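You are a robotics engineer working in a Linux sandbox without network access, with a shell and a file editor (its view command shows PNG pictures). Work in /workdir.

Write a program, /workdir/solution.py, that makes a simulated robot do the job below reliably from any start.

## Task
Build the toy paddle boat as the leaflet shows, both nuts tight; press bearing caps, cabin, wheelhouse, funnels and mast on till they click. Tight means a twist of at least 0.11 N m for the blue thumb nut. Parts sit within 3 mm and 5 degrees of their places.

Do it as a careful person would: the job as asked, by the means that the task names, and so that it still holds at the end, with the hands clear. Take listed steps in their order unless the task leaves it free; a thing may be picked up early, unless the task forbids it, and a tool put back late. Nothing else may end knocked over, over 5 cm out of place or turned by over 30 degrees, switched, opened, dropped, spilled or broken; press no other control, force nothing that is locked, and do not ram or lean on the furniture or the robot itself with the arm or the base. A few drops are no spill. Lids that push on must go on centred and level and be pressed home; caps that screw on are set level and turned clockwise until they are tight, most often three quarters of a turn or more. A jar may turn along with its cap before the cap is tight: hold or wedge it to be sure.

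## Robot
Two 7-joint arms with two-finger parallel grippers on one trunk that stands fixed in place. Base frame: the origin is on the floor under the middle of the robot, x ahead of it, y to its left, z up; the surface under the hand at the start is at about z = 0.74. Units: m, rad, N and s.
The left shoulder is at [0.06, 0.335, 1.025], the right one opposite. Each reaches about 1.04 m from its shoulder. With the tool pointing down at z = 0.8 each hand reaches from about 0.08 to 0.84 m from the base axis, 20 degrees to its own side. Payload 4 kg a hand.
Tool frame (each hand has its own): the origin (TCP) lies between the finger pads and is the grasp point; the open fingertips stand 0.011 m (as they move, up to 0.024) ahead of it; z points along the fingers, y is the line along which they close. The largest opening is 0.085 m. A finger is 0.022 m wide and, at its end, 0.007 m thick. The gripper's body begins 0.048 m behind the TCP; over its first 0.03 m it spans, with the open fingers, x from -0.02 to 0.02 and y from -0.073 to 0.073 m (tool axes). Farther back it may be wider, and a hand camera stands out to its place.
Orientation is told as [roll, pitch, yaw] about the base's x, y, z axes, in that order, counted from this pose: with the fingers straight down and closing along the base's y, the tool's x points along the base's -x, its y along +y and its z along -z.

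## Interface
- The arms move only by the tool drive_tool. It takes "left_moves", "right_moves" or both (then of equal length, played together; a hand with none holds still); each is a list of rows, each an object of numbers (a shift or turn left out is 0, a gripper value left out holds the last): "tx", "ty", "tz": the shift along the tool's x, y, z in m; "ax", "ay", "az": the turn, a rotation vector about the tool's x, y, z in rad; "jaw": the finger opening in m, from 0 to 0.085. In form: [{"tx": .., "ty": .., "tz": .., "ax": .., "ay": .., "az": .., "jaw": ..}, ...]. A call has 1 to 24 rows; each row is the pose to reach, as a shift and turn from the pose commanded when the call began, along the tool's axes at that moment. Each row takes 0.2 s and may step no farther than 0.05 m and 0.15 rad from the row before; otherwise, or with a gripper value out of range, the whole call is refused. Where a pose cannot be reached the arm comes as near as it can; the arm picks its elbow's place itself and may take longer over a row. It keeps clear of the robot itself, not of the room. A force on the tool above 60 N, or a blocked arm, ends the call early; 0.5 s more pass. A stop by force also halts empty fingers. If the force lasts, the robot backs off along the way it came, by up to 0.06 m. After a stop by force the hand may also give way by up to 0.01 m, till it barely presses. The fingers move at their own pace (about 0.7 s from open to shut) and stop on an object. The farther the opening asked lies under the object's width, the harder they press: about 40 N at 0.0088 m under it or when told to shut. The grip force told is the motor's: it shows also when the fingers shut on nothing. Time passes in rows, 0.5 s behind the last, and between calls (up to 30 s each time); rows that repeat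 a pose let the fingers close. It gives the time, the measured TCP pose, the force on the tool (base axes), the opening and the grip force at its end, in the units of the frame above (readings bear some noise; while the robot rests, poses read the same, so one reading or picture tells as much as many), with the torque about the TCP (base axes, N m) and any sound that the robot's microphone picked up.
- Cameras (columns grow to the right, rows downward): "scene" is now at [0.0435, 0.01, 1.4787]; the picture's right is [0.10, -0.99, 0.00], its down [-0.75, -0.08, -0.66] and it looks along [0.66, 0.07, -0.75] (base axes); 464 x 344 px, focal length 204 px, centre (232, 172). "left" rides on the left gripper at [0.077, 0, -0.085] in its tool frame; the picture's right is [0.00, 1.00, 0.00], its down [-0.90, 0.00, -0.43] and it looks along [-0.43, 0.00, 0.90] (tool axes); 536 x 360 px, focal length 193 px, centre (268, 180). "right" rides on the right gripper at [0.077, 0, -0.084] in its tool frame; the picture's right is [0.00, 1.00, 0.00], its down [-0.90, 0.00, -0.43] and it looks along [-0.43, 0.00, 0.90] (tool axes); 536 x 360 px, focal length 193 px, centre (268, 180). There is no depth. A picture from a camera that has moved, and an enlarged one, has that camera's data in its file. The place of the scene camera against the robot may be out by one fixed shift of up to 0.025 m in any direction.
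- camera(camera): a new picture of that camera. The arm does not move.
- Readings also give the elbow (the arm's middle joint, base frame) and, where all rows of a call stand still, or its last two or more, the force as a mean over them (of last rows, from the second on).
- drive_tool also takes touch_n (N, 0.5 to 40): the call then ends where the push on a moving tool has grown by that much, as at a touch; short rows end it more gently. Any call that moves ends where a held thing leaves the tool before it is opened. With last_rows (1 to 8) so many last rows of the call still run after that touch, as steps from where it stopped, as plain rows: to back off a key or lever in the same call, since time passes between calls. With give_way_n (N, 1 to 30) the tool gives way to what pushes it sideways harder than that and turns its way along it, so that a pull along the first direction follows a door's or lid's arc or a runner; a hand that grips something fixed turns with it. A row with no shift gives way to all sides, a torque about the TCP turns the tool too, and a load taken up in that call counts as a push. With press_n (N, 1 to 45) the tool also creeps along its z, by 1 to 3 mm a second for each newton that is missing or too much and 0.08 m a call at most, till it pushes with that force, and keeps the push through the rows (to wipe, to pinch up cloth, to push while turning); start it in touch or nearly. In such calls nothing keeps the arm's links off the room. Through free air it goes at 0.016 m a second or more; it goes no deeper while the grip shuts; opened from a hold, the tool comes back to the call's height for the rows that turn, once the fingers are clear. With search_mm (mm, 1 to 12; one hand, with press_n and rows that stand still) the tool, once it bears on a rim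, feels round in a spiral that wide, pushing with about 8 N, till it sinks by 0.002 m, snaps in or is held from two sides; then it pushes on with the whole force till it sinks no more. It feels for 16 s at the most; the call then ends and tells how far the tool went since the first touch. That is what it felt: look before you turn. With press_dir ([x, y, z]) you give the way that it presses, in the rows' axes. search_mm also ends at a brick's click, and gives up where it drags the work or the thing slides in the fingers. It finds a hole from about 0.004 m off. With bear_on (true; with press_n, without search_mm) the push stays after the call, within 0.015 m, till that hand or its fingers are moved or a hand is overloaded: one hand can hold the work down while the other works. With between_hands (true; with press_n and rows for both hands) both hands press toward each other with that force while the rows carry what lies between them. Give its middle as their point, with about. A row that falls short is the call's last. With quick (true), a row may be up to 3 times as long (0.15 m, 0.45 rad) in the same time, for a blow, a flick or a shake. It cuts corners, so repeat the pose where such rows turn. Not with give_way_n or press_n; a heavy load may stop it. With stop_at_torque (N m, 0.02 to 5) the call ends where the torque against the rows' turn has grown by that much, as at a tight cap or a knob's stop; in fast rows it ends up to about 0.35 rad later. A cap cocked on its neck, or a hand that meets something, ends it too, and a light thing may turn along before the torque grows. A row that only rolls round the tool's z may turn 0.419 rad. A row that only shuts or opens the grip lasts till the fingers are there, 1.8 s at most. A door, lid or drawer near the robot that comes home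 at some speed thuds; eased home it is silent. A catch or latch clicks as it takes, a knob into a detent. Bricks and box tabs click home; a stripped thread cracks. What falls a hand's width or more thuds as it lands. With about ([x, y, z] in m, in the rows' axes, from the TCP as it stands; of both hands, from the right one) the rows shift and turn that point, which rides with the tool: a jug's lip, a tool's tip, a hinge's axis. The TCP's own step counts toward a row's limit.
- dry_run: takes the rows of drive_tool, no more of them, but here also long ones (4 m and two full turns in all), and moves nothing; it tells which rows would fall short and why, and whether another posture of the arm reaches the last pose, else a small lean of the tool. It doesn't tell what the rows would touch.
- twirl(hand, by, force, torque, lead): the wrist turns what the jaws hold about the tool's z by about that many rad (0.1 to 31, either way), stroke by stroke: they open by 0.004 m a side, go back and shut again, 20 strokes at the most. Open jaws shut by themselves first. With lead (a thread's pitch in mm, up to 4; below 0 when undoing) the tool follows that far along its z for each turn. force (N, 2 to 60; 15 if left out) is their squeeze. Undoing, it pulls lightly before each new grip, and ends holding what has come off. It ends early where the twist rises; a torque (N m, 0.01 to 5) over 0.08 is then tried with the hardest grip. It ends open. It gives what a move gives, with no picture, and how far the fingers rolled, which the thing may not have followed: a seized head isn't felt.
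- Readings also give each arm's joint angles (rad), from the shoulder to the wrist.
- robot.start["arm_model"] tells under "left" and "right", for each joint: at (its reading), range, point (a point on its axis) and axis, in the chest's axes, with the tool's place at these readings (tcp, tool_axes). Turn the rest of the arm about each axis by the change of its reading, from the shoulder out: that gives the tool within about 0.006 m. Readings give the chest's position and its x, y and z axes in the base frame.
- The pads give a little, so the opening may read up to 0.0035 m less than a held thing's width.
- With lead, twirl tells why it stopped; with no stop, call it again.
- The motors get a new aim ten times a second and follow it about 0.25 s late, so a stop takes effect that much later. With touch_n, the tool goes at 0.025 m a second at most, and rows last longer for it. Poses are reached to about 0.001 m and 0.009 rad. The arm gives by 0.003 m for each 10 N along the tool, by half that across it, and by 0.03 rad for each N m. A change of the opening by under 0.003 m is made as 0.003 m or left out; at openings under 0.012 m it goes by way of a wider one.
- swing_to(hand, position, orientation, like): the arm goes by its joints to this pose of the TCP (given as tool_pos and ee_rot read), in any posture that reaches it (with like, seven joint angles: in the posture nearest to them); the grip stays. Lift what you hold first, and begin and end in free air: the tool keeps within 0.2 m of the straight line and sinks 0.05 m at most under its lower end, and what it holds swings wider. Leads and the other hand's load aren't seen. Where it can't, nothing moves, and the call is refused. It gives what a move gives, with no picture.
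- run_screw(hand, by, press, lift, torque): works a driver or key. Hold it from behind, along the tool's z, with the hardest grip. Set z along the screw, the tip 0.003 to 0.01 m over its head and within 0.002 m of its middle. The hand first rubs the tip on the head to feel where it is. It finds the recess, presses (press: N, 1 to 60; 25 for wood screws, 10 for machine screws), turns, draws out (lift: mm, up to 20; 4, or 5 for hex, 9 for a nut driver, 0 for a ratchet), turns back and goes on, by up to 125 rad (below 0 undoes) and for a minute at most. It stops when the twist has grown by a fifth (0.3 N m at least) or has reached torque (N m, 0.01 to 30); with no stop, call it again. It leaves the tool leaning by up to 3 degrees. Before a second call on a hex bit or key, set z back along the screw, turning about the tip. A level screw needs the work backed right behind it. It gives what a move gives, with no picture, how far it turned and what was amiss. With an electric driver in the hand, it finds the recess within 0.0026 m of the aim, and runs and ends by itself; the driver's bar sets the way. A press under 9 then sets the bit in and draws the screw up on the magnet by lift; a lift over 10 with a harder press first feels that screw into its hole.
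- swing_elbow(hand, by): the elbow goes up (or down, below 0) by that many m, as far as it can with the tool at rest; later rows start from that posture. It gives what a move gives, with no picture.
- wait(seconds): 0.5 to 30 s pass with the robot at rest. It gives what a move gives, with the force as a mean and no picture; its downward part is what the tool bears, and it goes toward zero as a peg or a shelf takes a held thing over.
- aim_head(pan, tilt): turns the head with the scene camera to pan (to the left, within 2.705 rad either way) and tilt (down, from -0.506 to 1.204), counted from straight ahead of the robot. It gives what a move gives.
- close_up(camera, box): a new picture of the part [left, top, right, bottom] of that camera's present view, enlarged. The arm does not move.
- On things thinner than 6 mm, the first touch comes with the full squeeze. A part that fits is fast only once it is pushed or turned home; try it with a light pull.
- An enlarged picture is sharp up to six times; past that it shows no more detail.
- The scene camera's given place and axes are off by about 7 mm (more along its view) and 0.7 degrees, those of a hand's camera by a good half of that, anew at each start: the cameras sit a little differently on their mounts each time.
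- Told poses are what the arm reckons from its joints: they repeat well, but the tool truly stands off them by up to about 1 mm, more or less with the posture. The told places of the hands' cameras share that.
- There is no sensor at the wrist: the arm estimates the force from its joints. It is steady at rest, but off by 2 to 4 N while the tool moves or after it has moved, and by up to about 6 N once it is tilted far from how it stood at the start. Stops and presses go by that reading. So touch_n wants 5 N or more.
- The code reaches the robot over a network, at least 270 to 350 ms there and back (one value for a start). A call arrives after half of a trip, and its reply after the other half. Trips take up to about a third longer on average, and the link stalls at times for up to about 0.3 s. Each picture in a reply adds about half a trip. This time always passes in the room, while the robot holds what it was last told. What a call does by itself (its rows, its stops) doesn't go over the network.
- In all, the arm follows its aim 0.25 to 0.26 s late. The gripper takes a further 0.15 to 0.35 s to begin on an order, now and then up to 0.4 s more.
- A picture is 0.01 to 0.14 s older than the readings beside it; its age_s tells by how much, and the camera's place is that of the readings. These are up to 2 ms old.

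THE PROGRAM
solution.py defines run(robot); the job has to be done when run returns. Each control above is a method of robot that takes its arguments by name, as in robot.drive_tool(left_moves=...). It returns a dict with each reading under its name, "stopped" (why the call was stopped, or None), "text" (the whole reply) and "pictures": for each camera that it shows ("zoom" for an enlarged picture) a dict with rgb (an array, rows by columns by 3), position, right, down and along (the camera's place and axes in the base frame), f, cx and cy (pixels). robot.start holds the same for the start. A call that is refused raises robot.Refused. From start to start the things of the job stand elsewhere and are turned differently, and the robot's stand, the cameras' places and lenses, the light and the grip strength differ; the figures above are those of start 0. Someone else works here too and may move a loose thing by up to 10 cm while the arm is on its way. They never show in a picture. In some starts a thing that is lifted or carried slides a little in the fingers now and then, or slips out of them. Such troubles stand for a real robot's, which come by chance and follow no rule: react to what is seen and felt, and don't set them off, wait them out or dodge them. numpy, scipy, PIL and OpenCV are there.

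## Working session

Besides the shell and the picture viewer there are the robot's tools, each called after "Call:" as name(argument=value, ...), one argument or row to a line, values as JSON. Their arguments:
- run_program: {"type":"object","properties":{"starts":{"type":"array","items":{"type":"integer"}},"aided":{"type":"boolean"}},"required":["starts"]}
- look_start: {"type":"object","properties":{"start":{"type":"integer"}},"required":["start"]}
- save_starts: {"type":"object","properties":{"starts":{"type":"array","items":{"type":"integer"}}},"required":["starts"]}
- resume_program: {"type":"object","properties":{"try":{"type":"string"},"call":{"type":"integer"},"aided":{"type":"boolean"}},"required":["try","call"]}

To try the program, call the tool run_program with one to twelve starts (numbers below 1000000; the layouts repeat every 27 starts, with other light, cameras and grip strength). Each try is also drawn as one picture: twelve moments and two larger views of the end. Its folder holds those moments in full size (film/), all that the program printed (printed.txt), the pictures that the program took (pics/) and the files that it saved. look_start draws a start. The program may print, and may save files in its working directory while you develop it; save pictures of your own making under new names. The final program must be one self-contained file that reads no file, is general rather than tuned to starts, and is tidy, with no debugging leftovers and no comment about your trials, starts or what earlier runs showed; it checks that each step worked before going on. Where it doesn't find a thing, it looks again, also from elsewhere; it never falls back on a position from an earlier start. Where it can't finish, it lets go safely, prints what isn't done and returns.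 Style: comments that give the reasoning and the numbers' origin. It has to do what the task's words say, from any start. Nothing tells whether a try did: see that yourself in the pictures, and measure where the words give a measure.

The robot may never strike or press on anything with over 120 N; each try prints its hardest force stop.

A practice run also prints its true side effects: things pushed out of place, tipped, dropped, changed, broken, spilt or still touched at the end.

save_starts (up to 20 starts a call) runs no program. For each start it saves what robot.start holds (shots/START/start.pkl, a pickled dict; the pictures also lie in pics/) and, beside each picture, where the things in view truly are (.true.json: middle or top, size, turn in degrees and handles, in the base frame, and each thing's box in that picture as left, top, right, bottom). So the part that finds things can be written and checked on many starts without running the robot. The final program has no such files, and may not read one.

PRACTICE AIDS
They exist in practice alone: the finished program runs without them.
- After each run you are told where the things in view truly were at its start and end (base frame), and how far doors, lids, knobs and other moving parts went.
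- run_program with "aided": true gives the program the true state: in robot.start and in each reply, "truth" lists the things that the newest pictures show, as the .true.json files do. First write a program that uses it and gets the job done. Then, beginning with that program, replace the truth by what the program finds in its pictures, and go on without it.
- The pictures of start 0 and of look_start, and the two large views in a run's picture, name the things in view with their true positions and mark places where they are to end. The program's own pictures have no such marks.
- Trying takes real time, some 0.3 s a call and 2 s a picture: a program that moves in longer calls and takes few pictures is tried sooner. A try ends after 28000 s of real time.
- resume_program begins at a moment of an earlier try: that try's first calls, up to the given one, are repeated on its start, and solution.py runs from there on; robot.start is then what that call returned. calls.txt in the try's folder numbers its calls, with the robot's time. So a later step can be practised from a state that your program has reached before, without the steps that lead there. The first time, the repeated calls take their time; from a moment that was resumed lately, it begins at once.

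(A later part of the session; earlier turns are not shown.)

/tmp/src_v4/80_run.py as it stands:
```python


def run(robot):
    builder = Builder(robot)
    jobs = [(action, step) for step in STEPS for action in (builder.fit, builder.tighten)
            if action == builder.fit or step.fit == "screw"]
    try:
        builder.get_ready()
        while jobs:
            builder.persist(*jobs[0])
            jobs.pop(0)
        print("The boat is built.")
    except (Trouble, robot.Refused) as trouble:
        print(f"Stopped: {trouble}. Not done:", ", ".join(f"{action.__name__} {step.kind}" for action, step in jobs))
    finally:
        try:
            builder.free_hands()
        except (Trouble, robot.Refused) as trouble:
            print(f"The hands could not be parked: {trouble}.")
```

```bash
cd /workdir && cat src/45_stray.py src/50_hand.py
```

```text
# ---------------------------------------------------------------- finding a part that has fallen

def oddness(picture, kind, things, hiders):
    """How much each pixel looks like a piece of this kind that no known thing accounts for."""
    bare, seen = 255, picture.paints
    expected = np.full(seen.shape, bare, np.uint8)
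    points = np.vstack([apply(t.T, t.shape.skin[:, :3]) for t in things] + [picture.eye - UP])
    paints = np.concatenate([t.shape.skin[:, 6] for t in things] + [[bare]])
    pixels, scale = np.rint(picture.project(points)).astype(int), picture.f / (picture.eye[2] - TABLE_Z - 30)
    for k in np.argsort(-norm(points[:-1] - picture.eye)):      # far to near, so that the near covers the far
        cv2.circle(expected, pixels[k].tolist(), int(2.3 * scale + 1), int(paints[k]), -1)

    def near(mask):
        return cv2.dilate(mask.astype(np.uint8), np.ones((int(5 * scale) | 1,) * 2, np.uint8)) > 0

    if kind == "weight":    # no paint of its own: edges on the bare table, or a hole in the hull's red
        step = np.sqrt(picture.slopes(0.7 * scale)[..., ::2].sum(2))
        odd = (step > 25) & ~near(expected != bare) | (seen != RED) & ~near(expected != RED)
    else:
        odd = np.zeros(seen.shape, bool)
        for paint in set(SHAPES[kind].skin[:, 6]) - {ANY}:
            odd |= (seen == paint) & ~near(np.isin(expected, (paint, STEEL, ANY)))
    coarse = np.stack(np.meshgrid(*(np.arange(2, n, 4) for n in picture.size)), -1)
    ground = picture.on_level(coarse.reshape(-1, 2), TABLE_Z)
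    blind = ((ground[:, :2] < WORK_AREA[0] - 15) | (ground[:, :2] > WORK_AREA[1])).any(1)
    for hider in hiders:
        blind |= hider.hides(ground, picture.eye, margin=3.0)
    odd &= cv2.resize(blind.reshape(coarse.shape[:2]).astype(np.uint8), picture.size) == 0
    return cv2.GaussianBlur(odd.astype(np.float32), (0, 0), 0.2 * np.ptp(SHAPES[kind].cloud, axis=0).mean() * scale)


def odd_places(views):
    """Places worth a close look, likeliest first, from (picture, oddness) pairs."""
    peaks = []
    for picture, heat in views:
        v, u = np.nonzero((heat > 0.1) & (heat == cv2.dilate(heat, np.ones((15, 15), np.uint8))))
        peaks += zip(heat[v, u], picture.on_level(np.column_stack([u, v]), TABLE_Z + 20))
    places = []
    for _, place in sorted(peaks, key=lambda peak: -peak[0]):
        if all(norm(place - other) > 40 for other in places):
            places.append(place)
    return places


def odd_middle(views, place):
    """The point near a place, on the table or on the boat, where the views' odd patches cross."""
    points = place + grid((54, 3), (54, 3), (54, 3)) + (0, 0, 38)
    votes = sum(np.sqrt(cv2.remap(heat, picture.project(points).astype(np.float32).reshape(37, -1, 2), None,
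                                  cv2.INTER_LINEAR)).ravel() for picture, heat in views)
    return points[votes > 0.97 * votes.max()].mean(0) if votes.max() > 0 else place


def attitudes(period, step):
    """Turns that cover every way a part can lie, about step (rad) apart."""
    turns = []
    for lean in np.linspace(0, np.pi, 2 * round(np.pi / 2 / step) + 1):
        for heading in np.linspace(0, 2 * np.pi, max(1, round(2 * np.pi * np.sin(lean) / step)), False):
            for spin in np.linspace(0, period, 2 * round(period / step / 2), False) if period else [0]:
                turns.append(flat(yaw=heading) @ pose(turn=(0, lean, 0)) @ flat(yaw=spin))
    return turns


def evidence(shape, T, views):
    """What the pictures' edges say for a pose: each edge point that shows counts for or against it.

    A sum, not a mean, so that holes and seams tell one face of a part from another.
    """
    total = 0.0
    for picture, blockers in views:
        _, pixels, normals = picture.edges(shape, T, blockers)
        if len(pixels):
            strength, offsets = picture.profiles(pixels, normals, 4)
            faint = (strength * (np.abs(offsets) < 1.6)).max(1)
            total += (faint / (faint + 3) - 0.4).sum()
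    return total


def sight(kind, middle, views):
    """The part that lies any way round at about this point, from (picture, blockers) views."""
    shape, period = MARKED_CAP if kind == "cap" else SHAPES[kind], KINDS[kind].period
    coarse = max(2.5, norm(shape.cloud - shape.middle).max() / 10)
    nudges = [pose(turn=turn) for turn in grid((0.14, 0.13), (0.14, 0.13), (0.14 * bool(period), 0.13))]

    def rank(T, turns, reach, step):
        """T turned about the part's middle in these ways and shifted to suit the edges, best first."""
        ranked = []
        for R in turns:
            P, shifts = T @ pose(shape.middle) @ R @ pose(-shape.middle), grid(*[(reach, step)] * 3)
            sunk = TABLE_Z - apply(P, shape.cloud)[:, 2].min()
            shifts[:, 2] += max(0, sunk)
            shifts = shifts[shifts[:, 2] > sunk - 1 - step]
            scores = sum(edge_match(shape, P, shifts, picture, [], step) for picture, _ in views)
            ranked.append((scores.max(), shifted(P, shifts[scores.argmax()])))
        return [P for _, P in sorted(ranked, key=lambda r: -r[0])]

    def polish(T):
        T = rank(T, nudges, coarse * (1 if period else 2), coarse / 2.5)[0]
        for capture in (coarse / 1.5, 0.6):
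            guess = Guess(T, [3, 3, 3, 0.15, 0.15, 0.15 if period else 1e-4], T[:3, :3])
            T = guess.moved(align([(shape, *view) for view in views], guess, T, capture)[0])
        scores = [likeness(shape, None, T, *view) for view in views]
        thing = Thing(kind, SHAPES[kind], T, np.mean([s for s in scores if s is not None] or [0]))
        note("   pose", thing.score, evidence(shape, T, views), np.degrees(np.arccos(T[2, 2])), apply(T, shape.middle))
        return np.sqrt(thing.score) * evidence(shape, T, views), thing

    poses = rank(pose(middle - shape.middle - 4 * UP), attitudes(period, 0.39 if period else 0.26), 4 * coarse, coarse)
    best = max(map(polish, poses[:12 if period else 30]), key=lambda b: b[0])
    # Boxes and drums have nearly the same outline after a quarter or a half turn.
    poses = rank(best[1].T, attitudes(period, np.pi / 2), 3 * coarse, coarse / 2.5)
    thing = max([best] + [polish(T) for T in poses[:12]], key=lambda b: b[0])[1]
    gap = thing.points[:, 2].min() - TABLE_Z
    if gap < 2.6:       # heights are good to some 2 mm here; the hull's floor is at 4
        thing.T = shifted(thing.T, -gap * UP)
    return thing


def upright(kind, up):
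    """Whether a part stands as it did in the kit when this direction of its own points up."""
    if kind == "wheel":
        return abs(up[1]) < 0.2
    return (abs(up[2]) if kind in ("weight", "float", "ring") else up[2]) > 0.98


def standing(thing):
    """The thing in a level pose, if it stands upright on the table; else None."""
    if not upright(thing.kind, thing.T[2, :3]) or thing.points[:, 2].min() > TABLE_Z + 1:
        return None
    level = flat(yaw=np.arctan2(-thing.T[0, 1], thing.T[1, 1]))
    at = apply(thing.T, thing.shape.middle) - apply(level, thing.shape.middle)
    return Thing(thing.kind, thing.shape, shifted(level, (at[0], at[1], TABLE_Z)), thing.score)


# ---------------------------------------------------------------- hands

class Trouble(Exception):
    """A step did not work out."""


def tool_pose(at, yaw, tilt=0.0):
    """A tool pointing down with its camera towards yaw; tilt swings the fingers that way too."""
    return flat(*at, yaw) @ pose(turn=(0, -tilt, 0)) @ pose(turn=(np.pi, 0, 0))


class Hand:
    """One arm with its gripper and camera. Every move starts from the measured pose."""
    LEAN = 0.15

    def __init__(self, robot, side):
        self.robot, self.side = robot, side
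        self.sign = 1 if side == "left" else -1
        model = robot.start["arm_model"][side]
        joints = np.array(model["point"]) * 1000 + np.array(robot.start["chest position"]) * 1000
        self.shoulder = joints[1]
        self.span = norm(joints[3] - joints[1]) + norm(joints[5] - joints[3])
        self.wrist_back = 1000 * norm(np.subtract(model["point"][5], model["tcp"]))
        self.roll_sign = np.sign(np.dot(model["axis"][6], np.array(model["tool_axes"])[:, 2]))
        self.sound = ""             # all that was heard during this hand's moves
        self.read(robot.start)
        told = robot.start["pictures"][side]
        camera = pose(np.array(told["position"]) * 1000)
        camera[:3, :3] = Rotation.from_matrix(np.array([told[k] for k in ("right", "down", "along")]).T).as_matrix()
        self.mount = inv(self.T) @ camera
        self.lens = {k: told[k] for k in ("f", "cx", "cy")}
        self.frame = np.array(told["rgb"].shape[1::-1])
        self.table_tint = None      # the table's colour as this camera sees it
        self.load = None            # the part in the fingers
        self.home = None            # the tool's pose when it took that part

    def read(self, reply):
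        side = self.side
        self.T = pose(np.array(reply[side + "_tool_pos"]) * 1000)
        self.T[:3, :3] = Rotation.from_euler("xyz", reply[side + "_ee_rot"]).as_matrix() @ np.diag([-1, 1, -1])
        self.aim = self.T
        self.width = reply[side + "_width"] * 1000
        self.squeeze = reply[side + "_grasp_force"]
        self.joints = np.array(reply[side + "_joint angles"])
        self.stopped = reply["stopped"]
        self.sound += str(reply.get("heard", ""))

    @property
    def at(self):
        return self.T[:3, 3]

    @property
    def clicked(self):
        return "snap" in self.sound or "click" in self.sound

    def spare_reach(self, T):
        """How much farther the arm could stretch with the tool at T."""
        return self.span - norm(T[:3, 3] - self.wrist_back * T[:3, 2] - self.shoulder)

    def within_reach(self, T):
        """T, drawn back level towards the shoulder as far as the arm needs."""
        back = unit((self.shoulder - T[:3, 3]) * (1, 1, 0))
        return next((P for P in (shifted(T, d * back) for d in range(0, 200, 3)) if self.spare_reach(P) > 6), T)

    def outward(self, T):
        """The heading from the shoulder to T: with the camera that way the last joint is mid-range."""
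        return np.arctan2(*(T[:3, 3] - self.shoulder)[1::-1])

    def drive(self, poses, jaw=None, **options):
        """One drive_tool call through these poses."""
        rows = []
        for T in poses:
            step = inv(self.aim) @ T
            values = np.r_[step[:3, 3] / 1000, turn_of(step)]
            rows.append(dict(zip(("tx", "ty", "tz", "ax", "ay", "az"), values.tolist())))
            if jaw is not None:
                rows[-1]["jaw"] = float(np.clip(jaw, 0, 85)) / 1000
        self.read(self.robot.drive_tool(**{self.side + "_moves": rows}, **options))
        # Rows count from the commanded pose, which isn't told. The tool lands within some 0.4 mm
        # of it, so after a plain move the last row tells more about it than the reading does.
        miss = inv(poses[-1]) @ self.T
        if not self.stopped and "press_n" not in options and norm(miss[:3, 3]) < 1.8 and norm(turn_of(miss)) < 0.012:
            self.aim = poses[-1] @ pose(0.4 * miss[:3, 3], 0.4 * turn_of(miss))

    def line(self, T, step):
        """Poses along the straight way to T, step (mm) and at most 0.14 rad apart.

        The wrist rolls whichever way round keeps its last joint off the stop.
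        """
        way = inv(self.aim) @ T
        quat = Rotation.from_matrix(way[:3, :3]).as_quat()
        roll = wrap(2 * np.arctan2(quat[2], quat[3]))
        lean = turn_of(way @ pose(turn=(0, 0, -roll)))
        if abs(self.joints[6] + self.roll_sign * roll) > np.pi and abs(roll) > 0.5:
            roll -= 2 * np.pi * np.sign(roll)
        count = int(np.ceil(max(norm(way[:3, 3]) / step, np.hypot(roll, norm(lean)) / 0.14, 1)))
        return [self.aim @ pose(way[:3, 3] * s, lean * s) @ pose(turn=(0, 0, roll * s))
                for s in np.arange(1, count + 1) / count]

    def move(self, T, jaw=None, step=40.0, **options):
        """Go straight to T; raises Trouble if the tool does not get there."""
        for _ in range(8):
            poses = self.line(T, step)
            self.drive(poses[:20] + [T] * (len(poses) <= 20), jaw, **options)
            if self.stopped:
                raise Trouble(f"the {self.side} hand was stopped: {self.stopped}")
            if norm(self.at - T[:3, 3]) < 2.5 and norm(turn_of(inv(self.T) @ T)) < 0.02:
                return
        raise Trouble(f"the {self.side} hand can't reach {np.round(T[:3, 3])}")

    def rise(self, height):
        self.move(self.within_reach(shifted(self.T, (0, 0, height))))

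    def creep(self, T, force, step=1.5):
        """Ease straight to T; True if the tool touched something before it got there."""
        poses = self.line(T, step)
        while poses:
            self.drive(poses[:22] + [T] * (len(poses) <= 22), touch_n=force)
            if self.stopped:
                return True
            poses = poses[22:]
        return False

    def set_jaw(self, width):
        aim = self.aim
        self.drive([aim] * 3, width)
        self.aim = aim

    def press(self, force, rows=6, **options):
        """Push down with this force.

        An outstretched arm that is pushed straight down slides outwards, so the push leans in.
        """
        way = unit(-UP - self.LEAN * unit((self.at - self.shoulder) * (1, 1, 0)))
        self.drive([self.aim] * rows, press_n=force, press_dir=(way @ self.aim[:3, :3]).tolist(), **options)

    def look(self, points=None, most=6.0):
        """A picture; with points, the largest close-up that holds them all."""
        if points is None:
            data = self.robot.camera(camera=self.side)["pictures"][self.side]
        else:
            q = apply(inv(self.T @ self.mount), points)
            pixels = q[:, :2] / np.maximum(q[:, 2:], 1.0) * self.lens["f"] + [self.lens["cx"], self.lens["cy"]]
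            low, high = np.clip(pixels.min(0), 0, self.frame), np.clip(pixels.max(0), 0, self.frame)
            size = self.frame * np.clip(((high - low + 8) / self.frame).max(), 1 / most, 0.98)
            corner = np.clip((low + high - size) / 2, 0, self.frame - size)
            box = np.rint(np.r_[corner, corner + size]).astype(int).tolist()
            data = self.robot.close_up(camera=self.side, box=box)["pictures"]["zoom"]
        return Picture(data, self.T @ self.mount, self.T, self.width, self.table_tint)

    def calibrate(self):
        """Find where the camera really sits by looking at the hand's own finger pads.

        The told mount is several millimetres off; the pads, wide open and nearly shut, give it
        to about 0.1 mm at the fingertips, which is where it matters.
        """
        pads = pads_shape(self.width)
        wide = self.look(apply(self.T, pads.edges[:, :3]), most=2.0)
        coarse = hunt(pads, [self.T], grid((14, 1.4), (14, 1.4), (14, 1.4)), wide, [], 1.4)
        guess = Guess(self.T, [6, 6, 6, 0.012, 0.012, 0.012])
        step = align([(pads, wide, [])], guess, coarse, capture=1.5)[0]
        self.mount = inv(guess.moved(step)) @ self.T @ self.mount
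        pictures = []
        for width, sides in ((85, (-1, 1)), (25, (0,))):
            self.set_jaw(width)
            points = pads_shape(self.width).edges[:, :3]
            for side in sides:
                picture = self.look(apply(self.T, points[points[:, 1] * side >= 0]))
                picture.camera, picture.eye = self.mount, self.mount[:3, 3]     # work in the tool frame
                pictures.append(picture)
        guess = Guess(np.eye(4), [2, 2, 2, 0.012, 0.012, 0.012])
        # The narrow opening may be a step or two of its 0.4 mm reading off what the picture shows.
        fits = [align([(pads_shape(p.width + slack * (p.width < 50)), p, []) for p in pictures], guess, guess.T, 0.8)
                for slack in (0, -0.4, 0.4, -0.8, 0.8)]
        step, _, support = next((fit for fit in fits if fit[2] > 0.85), max(fits, key=lambda fit: fit[2]))
        self.mount = inv(guess.moved(step)) @ self.mount
        return support
```

```bash
cd /workdir && cat src/60_plan.py src/80_run.py
```

```text
# ---------------------------------------------------------------- choosing a grip

# width: between the pads; turns: headings of the tool against the part (0 and pi close across
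# it); point: the point of the part that is held; low: how far over the part's underside the
# fingertips end; ahead: offsets of the pads towards the camera
Grip = namedtuple("Grip", "width turns point low ahead", defaults=[(0.0,)])
ROUND, ACROSS, ALONG = tuple(np.arange(24) * np.pi / 12), (0.0, np.pi), (np.pi / 2, -np.pi / 2)
GRIPS = {
    "hull": [Grip(2.9, ACROSS, (-45, y, 31), 24) for y in (-46.5, 46.5)],       # by a side wall
    "weight": [Grip(24.0, ROUND, (0, 0, 15), 9)],                               # over the 6 mm pocket
    "float": [Grip(35.7, ACROSS, (0, 0, 20), 12), Grip(41.8, ALONG, (0, 0, 21), 15)],
    "wheel": [Grip(48.4, ACROSS, (0, 0, 47), 41)],                              # over the arms' pegs
    "cap": [Grip(29.8, ALONG, (0, 0, 7), 2.5, (-4.5, 4.5))],                    # off-centre, to miss the wheel
    "deck": [Grip(61.9, ALONG, (BLOCK_X, 0, 9), 4.8), Grip(45.9, ACROSS, (BLOCK_X + 8, 0, 9), 4.8)],
    "nut": [Grip(21.6, ROUND, (0, 0, 9), 4)],
    "purple sailor": [Grip(17.4, ROUND, (0, 0, 8), 3)],
    "green sailor": [Grip(17.4, ROUND, (0, 0, 8), 3)],
    "ring": [Grip(34.0, ROUND, (0, 0, 5), 1.7)],
    "cabin": [Grip(51.9, ACROSS, (0, 0, 22), 12), Grip(67.9, ALONG, (0, 0, 27), 21)],
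    "wheelhouse": [Grip(37.9, ACROSS, (0, 0, 26), 17), Grip(31.9, ALONG, (1, 0, 26), 17)],      # by its roof
    "funnel": [Grip(20.8, ROUND, (0, 0, 34), 27)],                              # by its band
    "mast": [Grip(18.2, ROUND, (0, 0, 5), 1.7)],
}
DECKED_HULL_GRIPS = [Grip(45.9, ACROSS, (BLOCK_X, 0, RIM + 9), RIM + 4.8)]      # by the deck's block
TILTS = (0.0, 0.15, 0.3, 0.45, 0.6)
Plan = namedtuple("Plan", "cost hand thing grip opening take put")      # take, put: the tool against the part


def grip_pose(grip, turn, tilt=0.0, ahead=0.0):
    """The tool's pose in the part's frame."""
    # The pad's lowest point is on its 4.8 mm corner, 6.2 mm off its middle line.
    tips = 4.8 + (grip.point[2] - grip.low - 4.8 - 6.2 * abs(np.sin(tilt))) / np.cos(tilt)
    T = tool_pose(np.add(grip.point, (ahead * np.cos(turn), ahead * np.sin(turn), 0)), turn, tilt)
    return T @ pose((0, 0, tips - tip_ahead(grip.width)))


def clearance(T, width, points, most=10.0):
    """The gap between the hand at T and the nearest of these points."""
    q = apply(inv(T), points)
    boxes = gripper_boxes(width)
    q = q[((q > boxes[:, 0].min(0) - most) & (q < boxes[:, 1].max(0) + most)).all(1)].astype(np.float32)
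    for low, high in boxes.astype(np.float32):
        most = norm(np.maximum(np.maximum(low - q, q - high), 0)).min(initial=most)
    return most


def hand_points(T, width):
    """Points all through the hand at T, for the other hand to keep clear of."""
    share = grid((1, 0.5), (1, 0.5), (1, 0.5)) / 2 + 0.5
    return apply(T, np.vstack([low + share * (high - low) for low, high in gripper_boxes(width)]))


def strain(hand, T):
    """How awkward a pose is for an arm; infinite if it is out of its range."""
    spare = min(hand.spare_reach(T), hand.spare_reach(shifted(T, (0, 0, 70))))
    roll = abs(wrap(yaw_of(T) - hand.outward(T)))
    if spare < 8 or roll > 2.4:
        return np.inf
    return max(0, 60 - spare) / 12 + roll ** 2 / 2


def stance_cost(hand, T, width, points, leaflet):
    """What speaks against coming straight down to T with the jaws this far open."""
    cost = strain(hand, T)
    if np.isfinite(cost):
        points = points[points[:, 2] > hand_points(T, width)[:, 2].min() - 1.0]
        gap = min(clearance(shifted(T, (0, 0, up)), width, points) for up in (0, 20))
        gap = min([gap] + [clearance(shifted(T, (0, 0, up)), width, leaflet, 20) - 8 for up in (0, 70)])
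        cost += np.inf if gap < 1.0 else 12 / gap
    return cost


def plan_move(hands, thing, goal, table, grips=None):
    """The easiest way for one hand to take a thing and set it at the goal pose, or None."""
    others = table.points(but=thing)
    ends = [(T, others[norm(others[:, :2] - T[:2, 3]) < 170]) for T in (thing.T, goal)]
    leaflet, period = table.leaflet.points, KINDS[thing.kind].period
    best = None
    for tilt, hand, (choice, grip) in product(TILTS, hands, enumerate(grips or GRIPS[thing.kind])):
        for ahead, (room, penalty) in product(grip.ahead, ((12, 0), (6, 3))):
            base = 6 * tilt + penalty + 0.5 * choice
            if best and base >= best.cost:
                continue
            holds = [grip_pose(grip, turn, tilt, ahead) for turn in grip.turns]
            take, put = (np.array([stance_cost(hand, T @ hold, grip.width + extra, points, leaflet) for hold in holds])
                         for (T, points), extra in zip(ends, (room, 5)))
            costs = base + take[:, None] + put
            if period > np.pi:      # only a part that looks the same when turned may be put down turned
                costs[~np.eye(len(holds), dtype=bool)] = np.inf
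            i, j = np.unravel_index(costs.argmin(), costs.shape)
            if costs[i, j] < (best.cost if best else np.inf):
                best = Plan(costs[i, j], hand, thing, grip, grip.width + room, holds[i], holds[j])
    return best


# Any way to pinch a part that lies anyhow: the axis along which the jaws close, the width there
# and the point held.
Pinch = namedtuple("Pinch", "axis width point")
PINCHES = {
    "weight": [Pinch(1, 24.0, (0, 0, 10)), Pinch(2, 20.0, (0, 0, 10))],
    "float": [Pinch(axis, width, (0, 0, 14)) for axis, width in enumerate((41.8, 35.7, 27.6))],
    "wheel": [Pinch(1, 48.4, (0, 0, 48))] + [Pinch(0, 53.8, (0, y, 26.6)) for y in (-22, 22)],
    "cap": [Pinch(axis, width, (0, 0, 6)) for axis, width in enumerate((29.8, 11.8, 11.8))],
    "deck": [Pinch(0, 61.9, (BLOCK_X, 0, 9)), Pinch(1, 45.9, (BLOCK_X, 0, 9))],
    "nut": [Pinch(1, 21.6, (0, 0, 9)), Pinch(2, 18.0, (0, 0, 9))],
    "purple sailor": [Pinch(1, 17.4, (0, 0, 13)), Pinch(2, 35.5, (0, 0, 17.7))],
    "green sailor": [Pinch(1, 17.4, (0, 0, 13)), Pinch(2, 35.5, (0, 0, 17.7))],
    "ring": [Pinch(1, 34.0, (0, 0, 5)), Pinch(2, 9.9, (0, 0, 5))],
    "cabin": [Pinch(0, 67.9, (0, 0, 20)), Pinch(1, 51.9, (0, 0, 20))],
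    "wheelhouse": [Pinch(0, 31.9, (1, 0, 24)), Pinch(1, 37.9, (1, 0, 24))],
    "funnel": [Pinch(1, 18.8, (0, 0, 15)), Pinch(1, 20.8, (0, 0, 33)), Pinch(2, 37.9, (0, 0, 19))],
    "mast": [Pinch(1, 7.7, (0, 0, 25.5)), Pinch(1, 18.2, (0, 0, 6))],
}
# Close to the table the camera stops the tool at a tilt of -0.57 and the wrist at 1.25. That
# is just enough to turn a part by a quarter between taking it and setting it down.
STEEP_TILTS = (0.0, 0.3, -0.3, 0.6, -0.45, 1.12, 1.25, -0.55, 1.02)


def spun_level(thing):
    """A round part's pose, spun about its axis so that its x lies level; the wheel's z ends up."""
    shape, up = thing.shape, thing.T[2, :3]
    if thing.kind == "wheel":
        return thing.T @ pose(shape.middle, (0, np.arctan2(up[0], up[2]), 0)) @ pose(-shape.middle)
    return thing.T if KINDS[thing.kind].period else thing.T @ flat(yaw=np.arctan2(-up[0], up[1]))


def pinch_holds(thing):
    """Each way to hold a part and to rest it after: pinch, tool in the part's frame, side up, tilt then."""
    up, cloud = thing.T[2, :3], thing.shape.cloud
    for pinch in PINCHES[thing.kind]:
        spins = ACROSS if KINDS[thing.kind].period or pinch.axis == 2 else ROUND
        for spin, tilt, (deep, ahead) in product(spins, STEEP_TILTS, ((7, 0), (2, 0), (5, 6), (5, -6))):
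            y = np.eye(3)[2] * np.cos(spin) if pinch.axis == 2 else flat(yaw=spin)[:3, pinch.axis]
            if abs(y @ up) > 0.5:
                continue
            z = unit((y @ up) * y - up)
            hold = pose(pinch.point)
            hold[:3, :3] = np.column_stack([np.cross(y, z), y, z])
            hold = hold @ pose(turn=(0, tilt, 0)) @ pose((ahead, 0, deep - tip_ahead(pinch.width)))
            side = np.eye(3)[0 if pinch.axis == 2 else 2]
            for rest in (side, -side, np.cross(y, side), np.cross(side, y)):
                rest_tilt = np.arctan2(hold[:3, 0] @ rest, -hold[:3, 2] @ rest)
                if not min(STEEP_TILTS) - 0.04 < rest_tilt < max(STEEP_TILTS) + 0.04:
                    continue
                T = hold
                for normal, floor in ((up, TABLE_Z - thing.at[2]), (rest, (cloud @ rest).min())):
                    lack = floor + 1.2 - (hand_points(T, pinch.width) @ normal).min()
                    T = shifted(T, max(lack, 0) * unit(normal - (normal @ y) * y))
                x, _, z = apply(inv(T), pinch.point)
                bite = min(tip_ahead(pinch.width) - z, 11 - abs(x))     # how far the pads cover the point
                if bite > (-2.5 if thing.kind == "cap" else 1.5):       # the cap's flat ends hold at a corner
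                    yield pinch, T, rest, rest_tilt, bite


def plan_rescues(hands, thing, table):
    """Plans, best first, to bring a part to a free place and nearer to upright; each with its pose there."""
    thing.T = spun_level(thing)
    shape, leaflet = thing.shape, table.leaflet.points
    others = table.points(but=thing)
    around = np.vstack([others[norm(others - thing.at) < 300], thing.points])
    takes = []
    for pinch, hold, rest, rest_tilt, bite in pinch_holds(thing):
        # Each quarter turn that is still to do costs more than any awkward pose.
        base = 0 if upright(thing.kind, rest) else 40 if rest[2] > -0.5 else 80
        for hand, (room, penalty) in product(hands, ((12, 0), (6, 3))):
            cost = stance_cost(hand, thing.T @ hold, pinch.width + room, around, leaflet)
            if np.isfinite(cost):
                cost += base + penalty + max(0, 6 - bite) + 2 * abs(rest_tilt) + 3 * norm((thing.T @ hold)[:2, 2])
                takes.append((cost, hand, pinch, room, hold, rest, rest_tilt))
    # Free places near the robot's middle, where both hands reach, but a roll away from the edge.
    radius = norm(shape.cloud - shape.middle).max()
    places = grid((130, 20), (440, 20)) + (WORK_AREA[0, 0] + 175 + radius / 2, 40, 0)
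    nearest = cKDTree(np.vstack([others, leaflet])[:, :2]).query
    room = nearest(places[:, :2])[0] - min(radius, 55)
    price = norm(places - (WORK_AREA[0, 0], 0, 0)) / 60 + 150 / np.clip(room, 1, 70)
    order = np.argsort(price)[:80:4]
    for cost, hand, pinch, extra, hold, rest, rest_tilt in sorted(takes, key=lambda take: take[0])[:60:2]:
        best = (np.inf, None)
        for yaw in ROUND:
            R = tool_pose((0, 0, 0), yaw, rest_tilt) @ inv(hold)
            R = shifted(R, (*-apply(R, shape.middle)[:2], TABLE_Z - apply(R, shape.cloud)[:, 2].min()))
            for k in order:
                T = shifted(R, places[k])
                total = price[k] + strain(hand, T @ hold)
                if not upright(thing.kind, rest):       # it should lie so that the next turn is easy
                    top = np.arctan2(*T[1::-1, 1 if thing.kind == "wheel" else 2])
                    total += min(strain(each, tool_pose(T[:3, 3], top + turn, tilt))
                                 for each in hands for turn, tilt in ((0, -0.45), (np.pi, 1.12)))
                if total < best[0] and nearest(apply(T, shape.cloud[::9])[:, :2])[0].min() > 12:
                    total += stance_cost(hand, T @ hold, pinch.width + 20, others, leaflet)
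                    best = min(best, (total, T), key=lambda b: b[0])
        if best[1] is not None:
            yield Plan(cost + best[0], hand, thing, pinch, pinch.width + extra, hold, hold), best[1]


def stud_reach(hands, T):
    """The reach that the left and the right arm have to spare straight over the stud on their side."""
    studs = sorted(apply(T, [(x, 0, 70) for x in STUDS]), key=lambda p: -p[1])
    return np.array([hand.spare_reach(pose(stud, (np.pi, 0, 0))) for hand, stud in zip(hands, studs)])


def plan_berth(hands, boat, table):
    """Where to slide the boat, along a free way, so that its studs are in easy reach."""
    others = np.vstack([table.points(but=boat)[::7], table.leaflet.points])
    others = others[(norm(others[:, :2] - boat.at[:2]) < 380) & (others[:, 2] < TABLE_Z + 80)]
    low, high = boat.shape.cloud[:, :2].min(0), boat.shape.cloud[:, :2].max(0)

    def gap(T):
        q = apply(inv(T), others)[:, :2]
        return norm(np.maximum(np.maximum(low - q, q - high), 0)).min(initial=40)

    def cost(step):
        short = np.maximum(60 - stud_reach(hands, slid(step)), 0)
        return (short ** 2).sum() / 40 + 0.05 * norm(step[:2]) + 15 * abs(step[2])

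    def slid(step):
        return shifted(boat.T, (step[0], step[1], 0)) @ flat(yaw=step[2])

    least, best = min(15, gap(boat.T) - 1), (np.inf, boat.T)
    for price, step in sorted(((cost(s), s) for s in grid((150, 10), (100, 10), (0.46, 0.15))), key=lambda c: c[0]):
        if price > best[0]:
            break
        gaps = [gap(slid(share * step)) for share in np.linspace(0.2, 1, 5)]
        if min(gaps) > least and apply(slid(step), PLAN @ np.eye(2, 3))[:, 0].min() > WORK_AREA[0, 0] + 40:
            best = min(best, (price + 40 - gaps[-1], slid(step)), key=lambda b: b[0])
    return best[1]


def run(robot):
    builder = Builder(robot)
    jobs = []
    for step in STEPS:
        jobs += [(builder.fit, step)] + [(builder.tighten, step)] * (step.fit == "screw")
    try:
        builder.get_ready()
        while jobs:
            builder.persist(*jobs[0])
            jobs.pop(0)
        print("The boat is built.")
    except (Trouble, robot.Refused) as trouble:
        print(f"Stopped: {trouble}. Not done:", ", ".join(f"{action.__name__} {step.kind}" for action, step in jobs))
    try:
        if builder.table:
            builder.free_hands()
    except (Trouble, robot.Refused) as trouble:
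        print(f"The hands could not be parked: {trouble}.")
```

```bash
cd /workdir && sed -n 1,330p src/70_build.py
```

```text
# ---------------------------------------------------------------- building

# The leaflet's steps: the part, the part it goes on, its place in that one's frame, how far it
# slides over its peg or into its pocket, and how it is fastened.
Step = namedtuple("Step", "kind on place travel fit")
STEPS = [
    Step("weight", "hull", flat(4.6, 22, FLOOR), 6, "set"),
    Step("weight", "hull", flat(4.6, -22, FLOOR), 6, "set"),
    Step("float", "hull", flat(-45.5, 0, FLOOR), 7, "set"),
    Step("wheel", "hull", flat(AXLE_X, 0, 31 - 26.6), 10, "set"),
    Step("cap", "hull", flat(AXLE_X, ARM_Y, 37.8), 5.5, "click"),
    Step("cap", "hull", flat(AXLE_X, -ARM_Y, 37.8), 5.5, "click"),
    Step("deck", "hull", flat(0, 0, RIM), 16, "set"),
    Step("nut", "deck", flat(STUDS[0], 0, DECK_TOP), 12.5, "screw"),
    Step("nut", "deck", flat(STUDS[1], 0, DECK_TOP), 12.5, "screw"),
    Step("purple sailor", "deck", flat(15.5, 31, DECK_TOP), 8, "set"),
    Step("green sailor", "deck", flat(15.5, -31, DECK_TOP), 8, "set"),
    Step("ring", "deck", flat(72.7, 0, DECK_TOP), 11, "set"),
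    Step("cabin", "deck", flat(BLOCK_X, 0, DECK_TOP), 10, "click"),
    Step("wheelhouse", "cabin", flat(17, 0, CABIN_TOP), 8, "click"),
    Step("funnel", "cabin", flat(-21.2, 14.1, CABIN_TOP), 9, "click"),
    Step("funnel", "cabin", flat(-21.2, -14.1, CABIN_TOP), 9, "click"),
    Step("mast", "wheelhouse", flat(-3, 0, 27), 8, "click"),
]
REST = {"set": 0.0, "click": 1.5, "screw": 6.0}     # how far over its place a part lies till it is fastened
PITCH = 1.0     # the nuts go down their 6 mm in six turns
TIGHT = 0.2     # N m: the 0.11 asked for, and a margin for the wrist's estimate


class Builder:
    def __init__(self, robot):
        self.robot = robot
        self.hands = [Hand(robot, "left"), Hand(robot, "right")]
        self.table = None
        self.fitted = [("hull", np.eye(4))]     # kind and place in the boat's frame
        self.thread_left = 0.0                  # how far the latest nut still has to go down

    def other(self, hand):
        return self.hands[hand.sign > 0]

    # ------------------------------------------------------------ looking round

    def get_ready(self):
        """Calibrate both cameras and find the leaflet, the hull and the deck."""
        views = []
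        for hand in self.hands:
            told = hand.mount
            for y in (260, 340, 180):       # each gives the fingers another background
                hand.mount = told
                hand.move(tool_pose((700, y * hand.sign, 1030), 0, 0.55), jaw=85)
                if hand.calibrate() > 0.7:
                    break
            else:
                raise Trouble(f"the {hand.side} camera doesn't show its fingers")
            hand.set_jaw(85)
            views.append(hand.look())
        self.table = Table(find_leaflet(views))
        for hand, view in zip(self.hands, views):
            self.table.update(view, ("hull", "deck"))
            hand.table_tint = view.table_tint
            self.park(hand)
        self.survey()

    def missing(self, kinds):
        return [kind for kind in kinds if len(self.table.of_kind(kind)) < self.table.left[kind]]

    def survey(self, kinds=KINDS):
        """Look the table over, strip by strip, till these kinds have all been found; gives the views."""
        if not self.missing(kinds): return []  # dev
        left, right = self.hands
        views = []
        for hand, y, strips in ((left, 330, (370,)), (left, 120, (130,)), (right, -90, (-280, -60)),
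                                (right, -330, (-280, -60)), (left, 400, (130, 480)), (left, 100, (370,))):
            if not self.missing(kinds):
                break
            self.use(hand)
            self.travel(hand, tool_pose((600, y, 1110), 0, 0.28), jaw=85)
            self.table.update(hand.look(), self.missing(("hull", "deck")))
            for strip, x in product(strips, (625, 835)):
                picture = hand.look([(x - 125, strip - 190, TABLE_Z), (x + 125, strip + 190, TABLE_Z)])
                self.table.update(picture)
                views.append((picture, self.hiders(hand, picture) + [self.table.leaflet.body]))
        note("survey", self.missing(KINDS), " ".join("%s:%.2f(%d,%d)" % (t.kind[:6], t.score, *t.at[:2]) for t in self.table.things))
        return views

    def find(self, kind):
        self.survey(["hull", kind])
        if not self.table.of_kind(kind):
            raise Trouble(f"the {kind} is not to be seen")
        return self.table.of_kind(kind)

    @property
    def boat(self):
        if self.missing(["hull"]):
            raise Trouble("the hull is not to be seen")
        return self.table.of_kind("hull")[0]

    def place_of(self, step):
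        """Where a step's part belongs, in the boat's frame."""
        return next(T for kind, T in self.fitted if kind == step.on) @ step.place

    def hiders(self, hand, picture):
        """Both hands and the held part, as things that block a picture."""
        other = self.other(hand)
        more = Shape().add(gripper_shape(other.width), other.T)
        if hand.load:
            more.add(hand.load.shape, hand.T @ hand.load.T, solids_only=True)
        return [picture.hand, more]

    def locate_boat(self, hand):
        """Measure the boat's pose afresh; it shifts a little with every push."""
        boat = self.boat
        picture = hand.look(boat.points)
        blockers = self.hiders(hand, picture)
        starts = (boat.T, settle(boat.shape, 2 * np.pi, boat.T, picture, blockers, 8))
        seen = max((refine(boat.shape, Guess(T, (2, 2, 0.3, 0.002, 0.002, 0.02)), picture, blockers) for T in starts),
                   key=lambda guess: guess.support)
        note("boat", seen.support, seen.at, yaw_of(seen.T), seen.at - boat.at, turn_of(seen.T)[:2] * 1000)
        trace(picture, boat.shape, seen.T, blockers)
        if seen.support < 0.55:
            raise Trouble("the boat is not where it was")
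        boat.T = flat(*seen.at[:2], TABLE_Z, yaw_of(seen.T))

    def locate_fitted(self, hand, picture, kind, place, spread):
        """Fit one of the boat's parts in a picture, starting from its place on the boat."""
        rest = Shape()
        for other, T in self.fitted:
            if other != kind or norm(T[:3, 3] - place[:3, 3]) > 10:
                rest.add(SHAPES[other], self.boat.T @ T, solids_only=True)
        blockers = self.hiders(hand, picture) + [rest]
        guess = Guess(self.boat.T @ place, spread[:5] + (spread[5] if KINDS[kind].period else 1e-4,))
        start = hunt(SHAPES[kind], [guess.T], grid(*((2 * s, 0.7) for s in spread[:3])), picture, blockers, 0.7)
        seen = refine(SHAPES[kind], guess, picture, blockers, start)
        note("fitted", kind, seen.support, seen.at - guess.at, turn_of(seen.T @ inv(guess.T)) * 1000)
        trace(picture, SHAPES[kind], seen.T, blockers)
        return seen

    # ------------------------------------------------------------ moving

    def park(self, hand):
        if hand.at[1] * hand.sign < 420 or hand.at[0] > 540:
            self.travel(hand, tool_pose((520, 430 * hand.sign, 1010), 0, 0.1))

    def use(self, hand):
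        """Get the other hand out of this one's way."""
        self.park(self.other(hand))

    def travel(self, hand, T, jaw=None):
        """Go up, over whatever stands on the way, and down to T."""
        start, points = hand.T, self.table.points()
        # How far the hand reaches out sideways and below the TCP: a steep one has its wrist or camera low.
        steep = any(not -0.1 < P[2, 0] < 0.6 or abs(P[2, 1]) > 0.3 for P in (start, T))
        radius, hang = (330, 70) if steep else (125, 27)
        way = T[:2, 3] - start[:2, 3]
        along = np.clip((points[:, :2] - start[:2, 3]) @ way / max(way @ way, 1), 0, 1)
        passed = points[norm(points[:, :2] - start[:2, 3] - np.outer(along, way)) < radius]
        if hand.load:
            hang = max(hang, *(P[2, 3] - apply(P, hand.load.points)[:, 2].min() for P in (start, T)))
        level = passed[:, 2].max(initial=TABLE_Z) + hang + 14
        if start[2, 3] < level - 3:
            hand.rise(level - start[2, 3])
        over = hand.within_reach(shifted(T, (0, 0, max(0, level - T[2, 3]))))
        leaflet = self.table.leaflet.points
        if min(clearance(P, 85, leaflet, 20) for P in hand.line(over, 30)) < 8:
            for P in (hand.T, over):
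                hand.move(shifted(P, (min(0, 640 - P[0, 3]), 0, 0)))
        hand.move(over, jaw)
        if over[2, 3] > T[2, 3] + 1:
            hand.move(T)

    def over_boat(self, hand, T):
        """T, raised till the hand and its load clear the boat wherever that stands."""
        lowest = apply(T, hand.load.points)[:, 2].min() if hand.load else T[2, 3] - 27
        return hand.within_reach(shifted(T, (0, 0, max(30, self.boat.points[:, 2].max() + 14 - lowest))))

    def hold_boat(self, hand, spots, busy):
        """Bear down on one of these spots of the boat, well clear of the other hand's poses."""
        points, leaflet = self.table.points(), self.table.leaflet.points
        busy = np.vstack([hand_points(T, 45) for T in busy])

        def cost(T):
            gap = min(clearance(shifted(T, (0, 0, up)), 0, busy, 60) for up in (0, 40, 80))
            return stance_cost(hand, T, 0, points, leaflet) + 4 * norm(T[:2, 2]) + 200 / gap if gap > 12 else np.inf

        T = min((self.boat.T @ grip_pose(Grip(0, None, (x, y, z + 5), z + 3), turn, tilt)
                 for (x, y, z), turn, tilt in product(spots, ROUND, TILTS[::2])), key=cost)
        note("hold", hand.side, cost(T), apply(inv(self.boat.T), T[:3, 3]), "yaw", yaw_of(T), "tilt", norm(T[:2, 2]))
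        if not np.isfinite(cost(T)):
            raise Trouble(f"the {hand.side} hand finds no room to hold the boat")
        self.travel(hand, shifted(T, (0, 0, 60)), jaw=0)
        hand.move(shifted(T, (0, 0, 4)))
        if not hand.creep(shifted(T, (0, 0, -9)), 5) or hand.at[2] > T[2, 3] + 1:
            raise Trouble("the holding hand did not land on the boat")
        hand.press(20, bear_on=True)

    def unhold(self, hand):
        hand.rise(70)
        self.park(hand)

    # ------------------------------------------------------------ taking a part

    def inspect(self, hand, thing):
        """Look round a thing from close by; False if it or a neighbour has been moved."""
        before = [t for t in self.table.things if norm(t.at - thing.at) < 110]
        self.table.update(hand.look(thing.at + grid((110, 110), (110, 110))))
        after = [t for t in self.table.things if norm(t.at - thing.at) < 100]
        if thing not in after or any(all(norm(t.at - b.at) > 5 for b in before) for t in after):
            note("changed", thing.kind, thing in after, [(t.kind, round(float(t.score), 2), t.at[:2].round().tolist()) for t in after if t not in before])
            return False
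        picture = hand.look(thing.points)
        blockers = self.table.blockers(picture, thing.at, [t for t in self.table.things if t is not thing])
        seen = []
        # Front and back of the cabin and the wheelhouse differ only in white pegs on white roofs.
        for turn in (0, np.pi) if thing.kind in ("cabin", "wheelhouse") else (0,):
            T = settle(thing.shape, KINDS[thing.kind].period, thing.T @ flat(yaw=turn), picture, blockers, 4)
            _, pixels, normals = picture.edges(thing.shape, T, blockers)
            strength, offsets = picture.profiles(pixels, normals, 3)
            faint = (strength * (np.abs(offsets) < 1.5)).max(1)
            seen.append(((faint / (faint + 2)).mean(), T))
        note("inspect", thing.kind, [(round(float(s), 3), T[:3, 3] - thing.at, round(float(yaw_of(T)), 2)) for s, T in seen])
        heading, thing.T = yaw_of(thing.T), max(seen, key=lambda s: s[0])[1]
        trace(picture, thing.shape, thing.T, blockers)
        return abs(wrap(yaw_of(thing.T) - heading)) < 0.2

    def grasp(self, plan):
        """From over a thing, come down and close the fingers on it."""
        hand, thing, grip = plan.hand, plan.thing, plan.grip
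        T = thing.T @ plan.take
        points = self.table.points()
        top = points[norm(points[:, :2] - T[:2, 3]) < grip.width / 2 + 30, 2].max()
        hand.move(shifted(T, (0, 0, max(top + 5 - hand_points(T, grip.width)[:, 2].min(), 5))), plan.opening)
        if hand.creep(T, 7, step=4):
            raise Trouble(f"the fingers met something on their way down to the {thing.kind}")
        hand.set_jaw(max(grip.width - 11, 0))
        if not -3 < hand.width - grip.width < 2 or hand.squeeze < 8:
            raise Trouble(f"the fingers did not close on the {thing.kind}")

    def lift_off(self, plan):
        """Grasp a part, which from then on goes with the hand."""
        hand, thing = plan.hand, plan.thing
        self.grasp(plan)
        self.table.things.remove(thing)
        held = inv(hand.T) @ thing.T
        held[1, 3] = inv(plan.take)[1, 3]       # the jaws centre it; the table still tells its height
        hand.load, hand.home = Thing(thing.kind, thing.shape, held), hand.T

    def take(self, kind, goal):
        """Pick up a part of this kind so that it can be set at the goal; gives the hand."""
        for _ in range(8):
            things = self.find(kind)
            plans = [plan_move(self.hands, thing, goal(), self.table) for thing in things]
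            plan = min(filter(None, plans), key=lambda p: p.cost, default=None)
            if not plan:
                self.bring_out(things[0])
                continue
            hand, thing = plan.hand, plan.thing
            note("plan", kind, hand.side, plan.cost, plan.grip.width, plan.opening, "tilt", norm(plan.take[:2, 2]), "yaw", yaw_of(thing.T @ plan.take), yaw_of(goal() @ plan.put))
            self.use(hand)
            self.travel(hand, shifted(thing.T @ plan.take, (0, 0, 70)), jaw=max(plan.opening, 60))
            if not self.inspect(hand, thing):
                continue
            self.lift_off(plan)
            self.measure_load(hand, hand.look(self.near_load(hand)), lifted=False)
            # From here on the part counts as held the way it is to be put down.
            hand.load.T = hand.load.T @ plan.take @ inv(plan.put)
            return hand
        raise Trouble(f"the {kind} can't be taken")

    def near_load(self, hand, room=7):
        points = apply(hand.T, hand.load.points)
        return np.vstack([points + room, points - room])

    def measure_load(self, hand, picture, lifted):
        """Fit the held part's pose. Till it is lifted, the table keeps it level and tells its height."""
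        load = hand.load
        axes = flat(yaw=yaw_of(hand.T))[:3, :3]     # along the heading, the jaws and the vertical
        spin = (0.004 if lifted else 0.015) if KINDS[load.kind].period else 1e-4
        T = hand.T @ load.T
        spread = (0.2, 0.15, 0.6) if lifted else (1.0, 0.4, 0.15)
        seen = refine(load.shape, Guess(T, spread + (0.004, 0.004, spin), axes), picture)
        note("load", load.kind, seen.support, (seen.at - T[:3, 3]) @ axes, turn_of(seen.T @ inv(T)) @ axes * 1000, np.sqrt(np.diag(seen.cov))[:3])
        # It may have slid along the pads or swivelled between them, if that fits clearly better.
        pads = hand.T @ pose((0, 0, tip_ahead(hand.width) - 6))
        for swivel in (0, 6) if lifted else (0,):
            if seen.support > 0.7:
                break
            poses = [pads @ pose(turn=(0, 0.05 * k, 0)) @ inv(pads) @ T for k in range(-swivel, swivel + 1)]
            start = hunt(load.shape, poses, grid((8, 0.8), (0, 1), (8 * lifted, 0.8)) @ axes.T, picture, step=0.8)
            spread = (2, 0.3, 1 if lifted else 0.15, 0.004, 0.05 if swivel else 0.004, spin)
            slid = refine(load.shape, Guess(start, spread, axes), picture)
            note("slid", load.kind, swivel, slid.support, (slid.at - T[:3, 3]) @ axes, turn_of(slid.T @ inv(T)) @ axes * 1000)
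            seen = slid if slid.support > seen.support + 0.15 else seen
        trace(picture, load.shape, seen.T, None)
        if seen.support < 0.45:
            raise Trouble(f"the {load.kind} is not in the fingers as it should be")
        load.T = inv(hand.T) @ seen.T

    def let_go(self, hand, room=5):
        hand.set_jaw(hand.width + room)
        hand.load = None
        hand.rise(45)

    def set_down(self, hand, T, room=5):
        """Put the held part down on the table, which it meets with the tool at about T."""
        self.travel(hand, shifted(T, (0, 0, 12)))
        hand.creep(shifted(T, (0, 0, -4)), 5)
        self.let_go(hand, room)

    def shift_boat(self):
        """Slide the boat nearer if an upright hand can hardly reach one of its studs."""
        boat = self.find("hull")[0]
        note("spare", stud_reach(self.hands, boat.T))
        if stud_reach(self.hands, boat.T).min() > 35:
            return
        berth = plan_berth(self.hands, boat, self.table)
        note("berth", berth[:3, 3], yaw_of(berth), stud_reach(self.hands, berth))
        if stud_reach(self.hands, berth).min() < stud_reach(self.hands, boat.T).min() + 10:
            return
        plan = plan_move(self.hands, boat, berth, self.table, None if self.table.left["deck"] else DECKED_HULL_GRIPS)
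        if not plan:
            return
        hand = plan.hand
        self.use(hand)
        self.travel(hand, self.over_boat(hand, boat.T @ plan.take), jaw=60)
        self.locate_boat(hand)
        self.grasp(plan)
        hand.move(berth @ inv(boat.T) @ hand.aim, step=8)
        boat.T = berth
```

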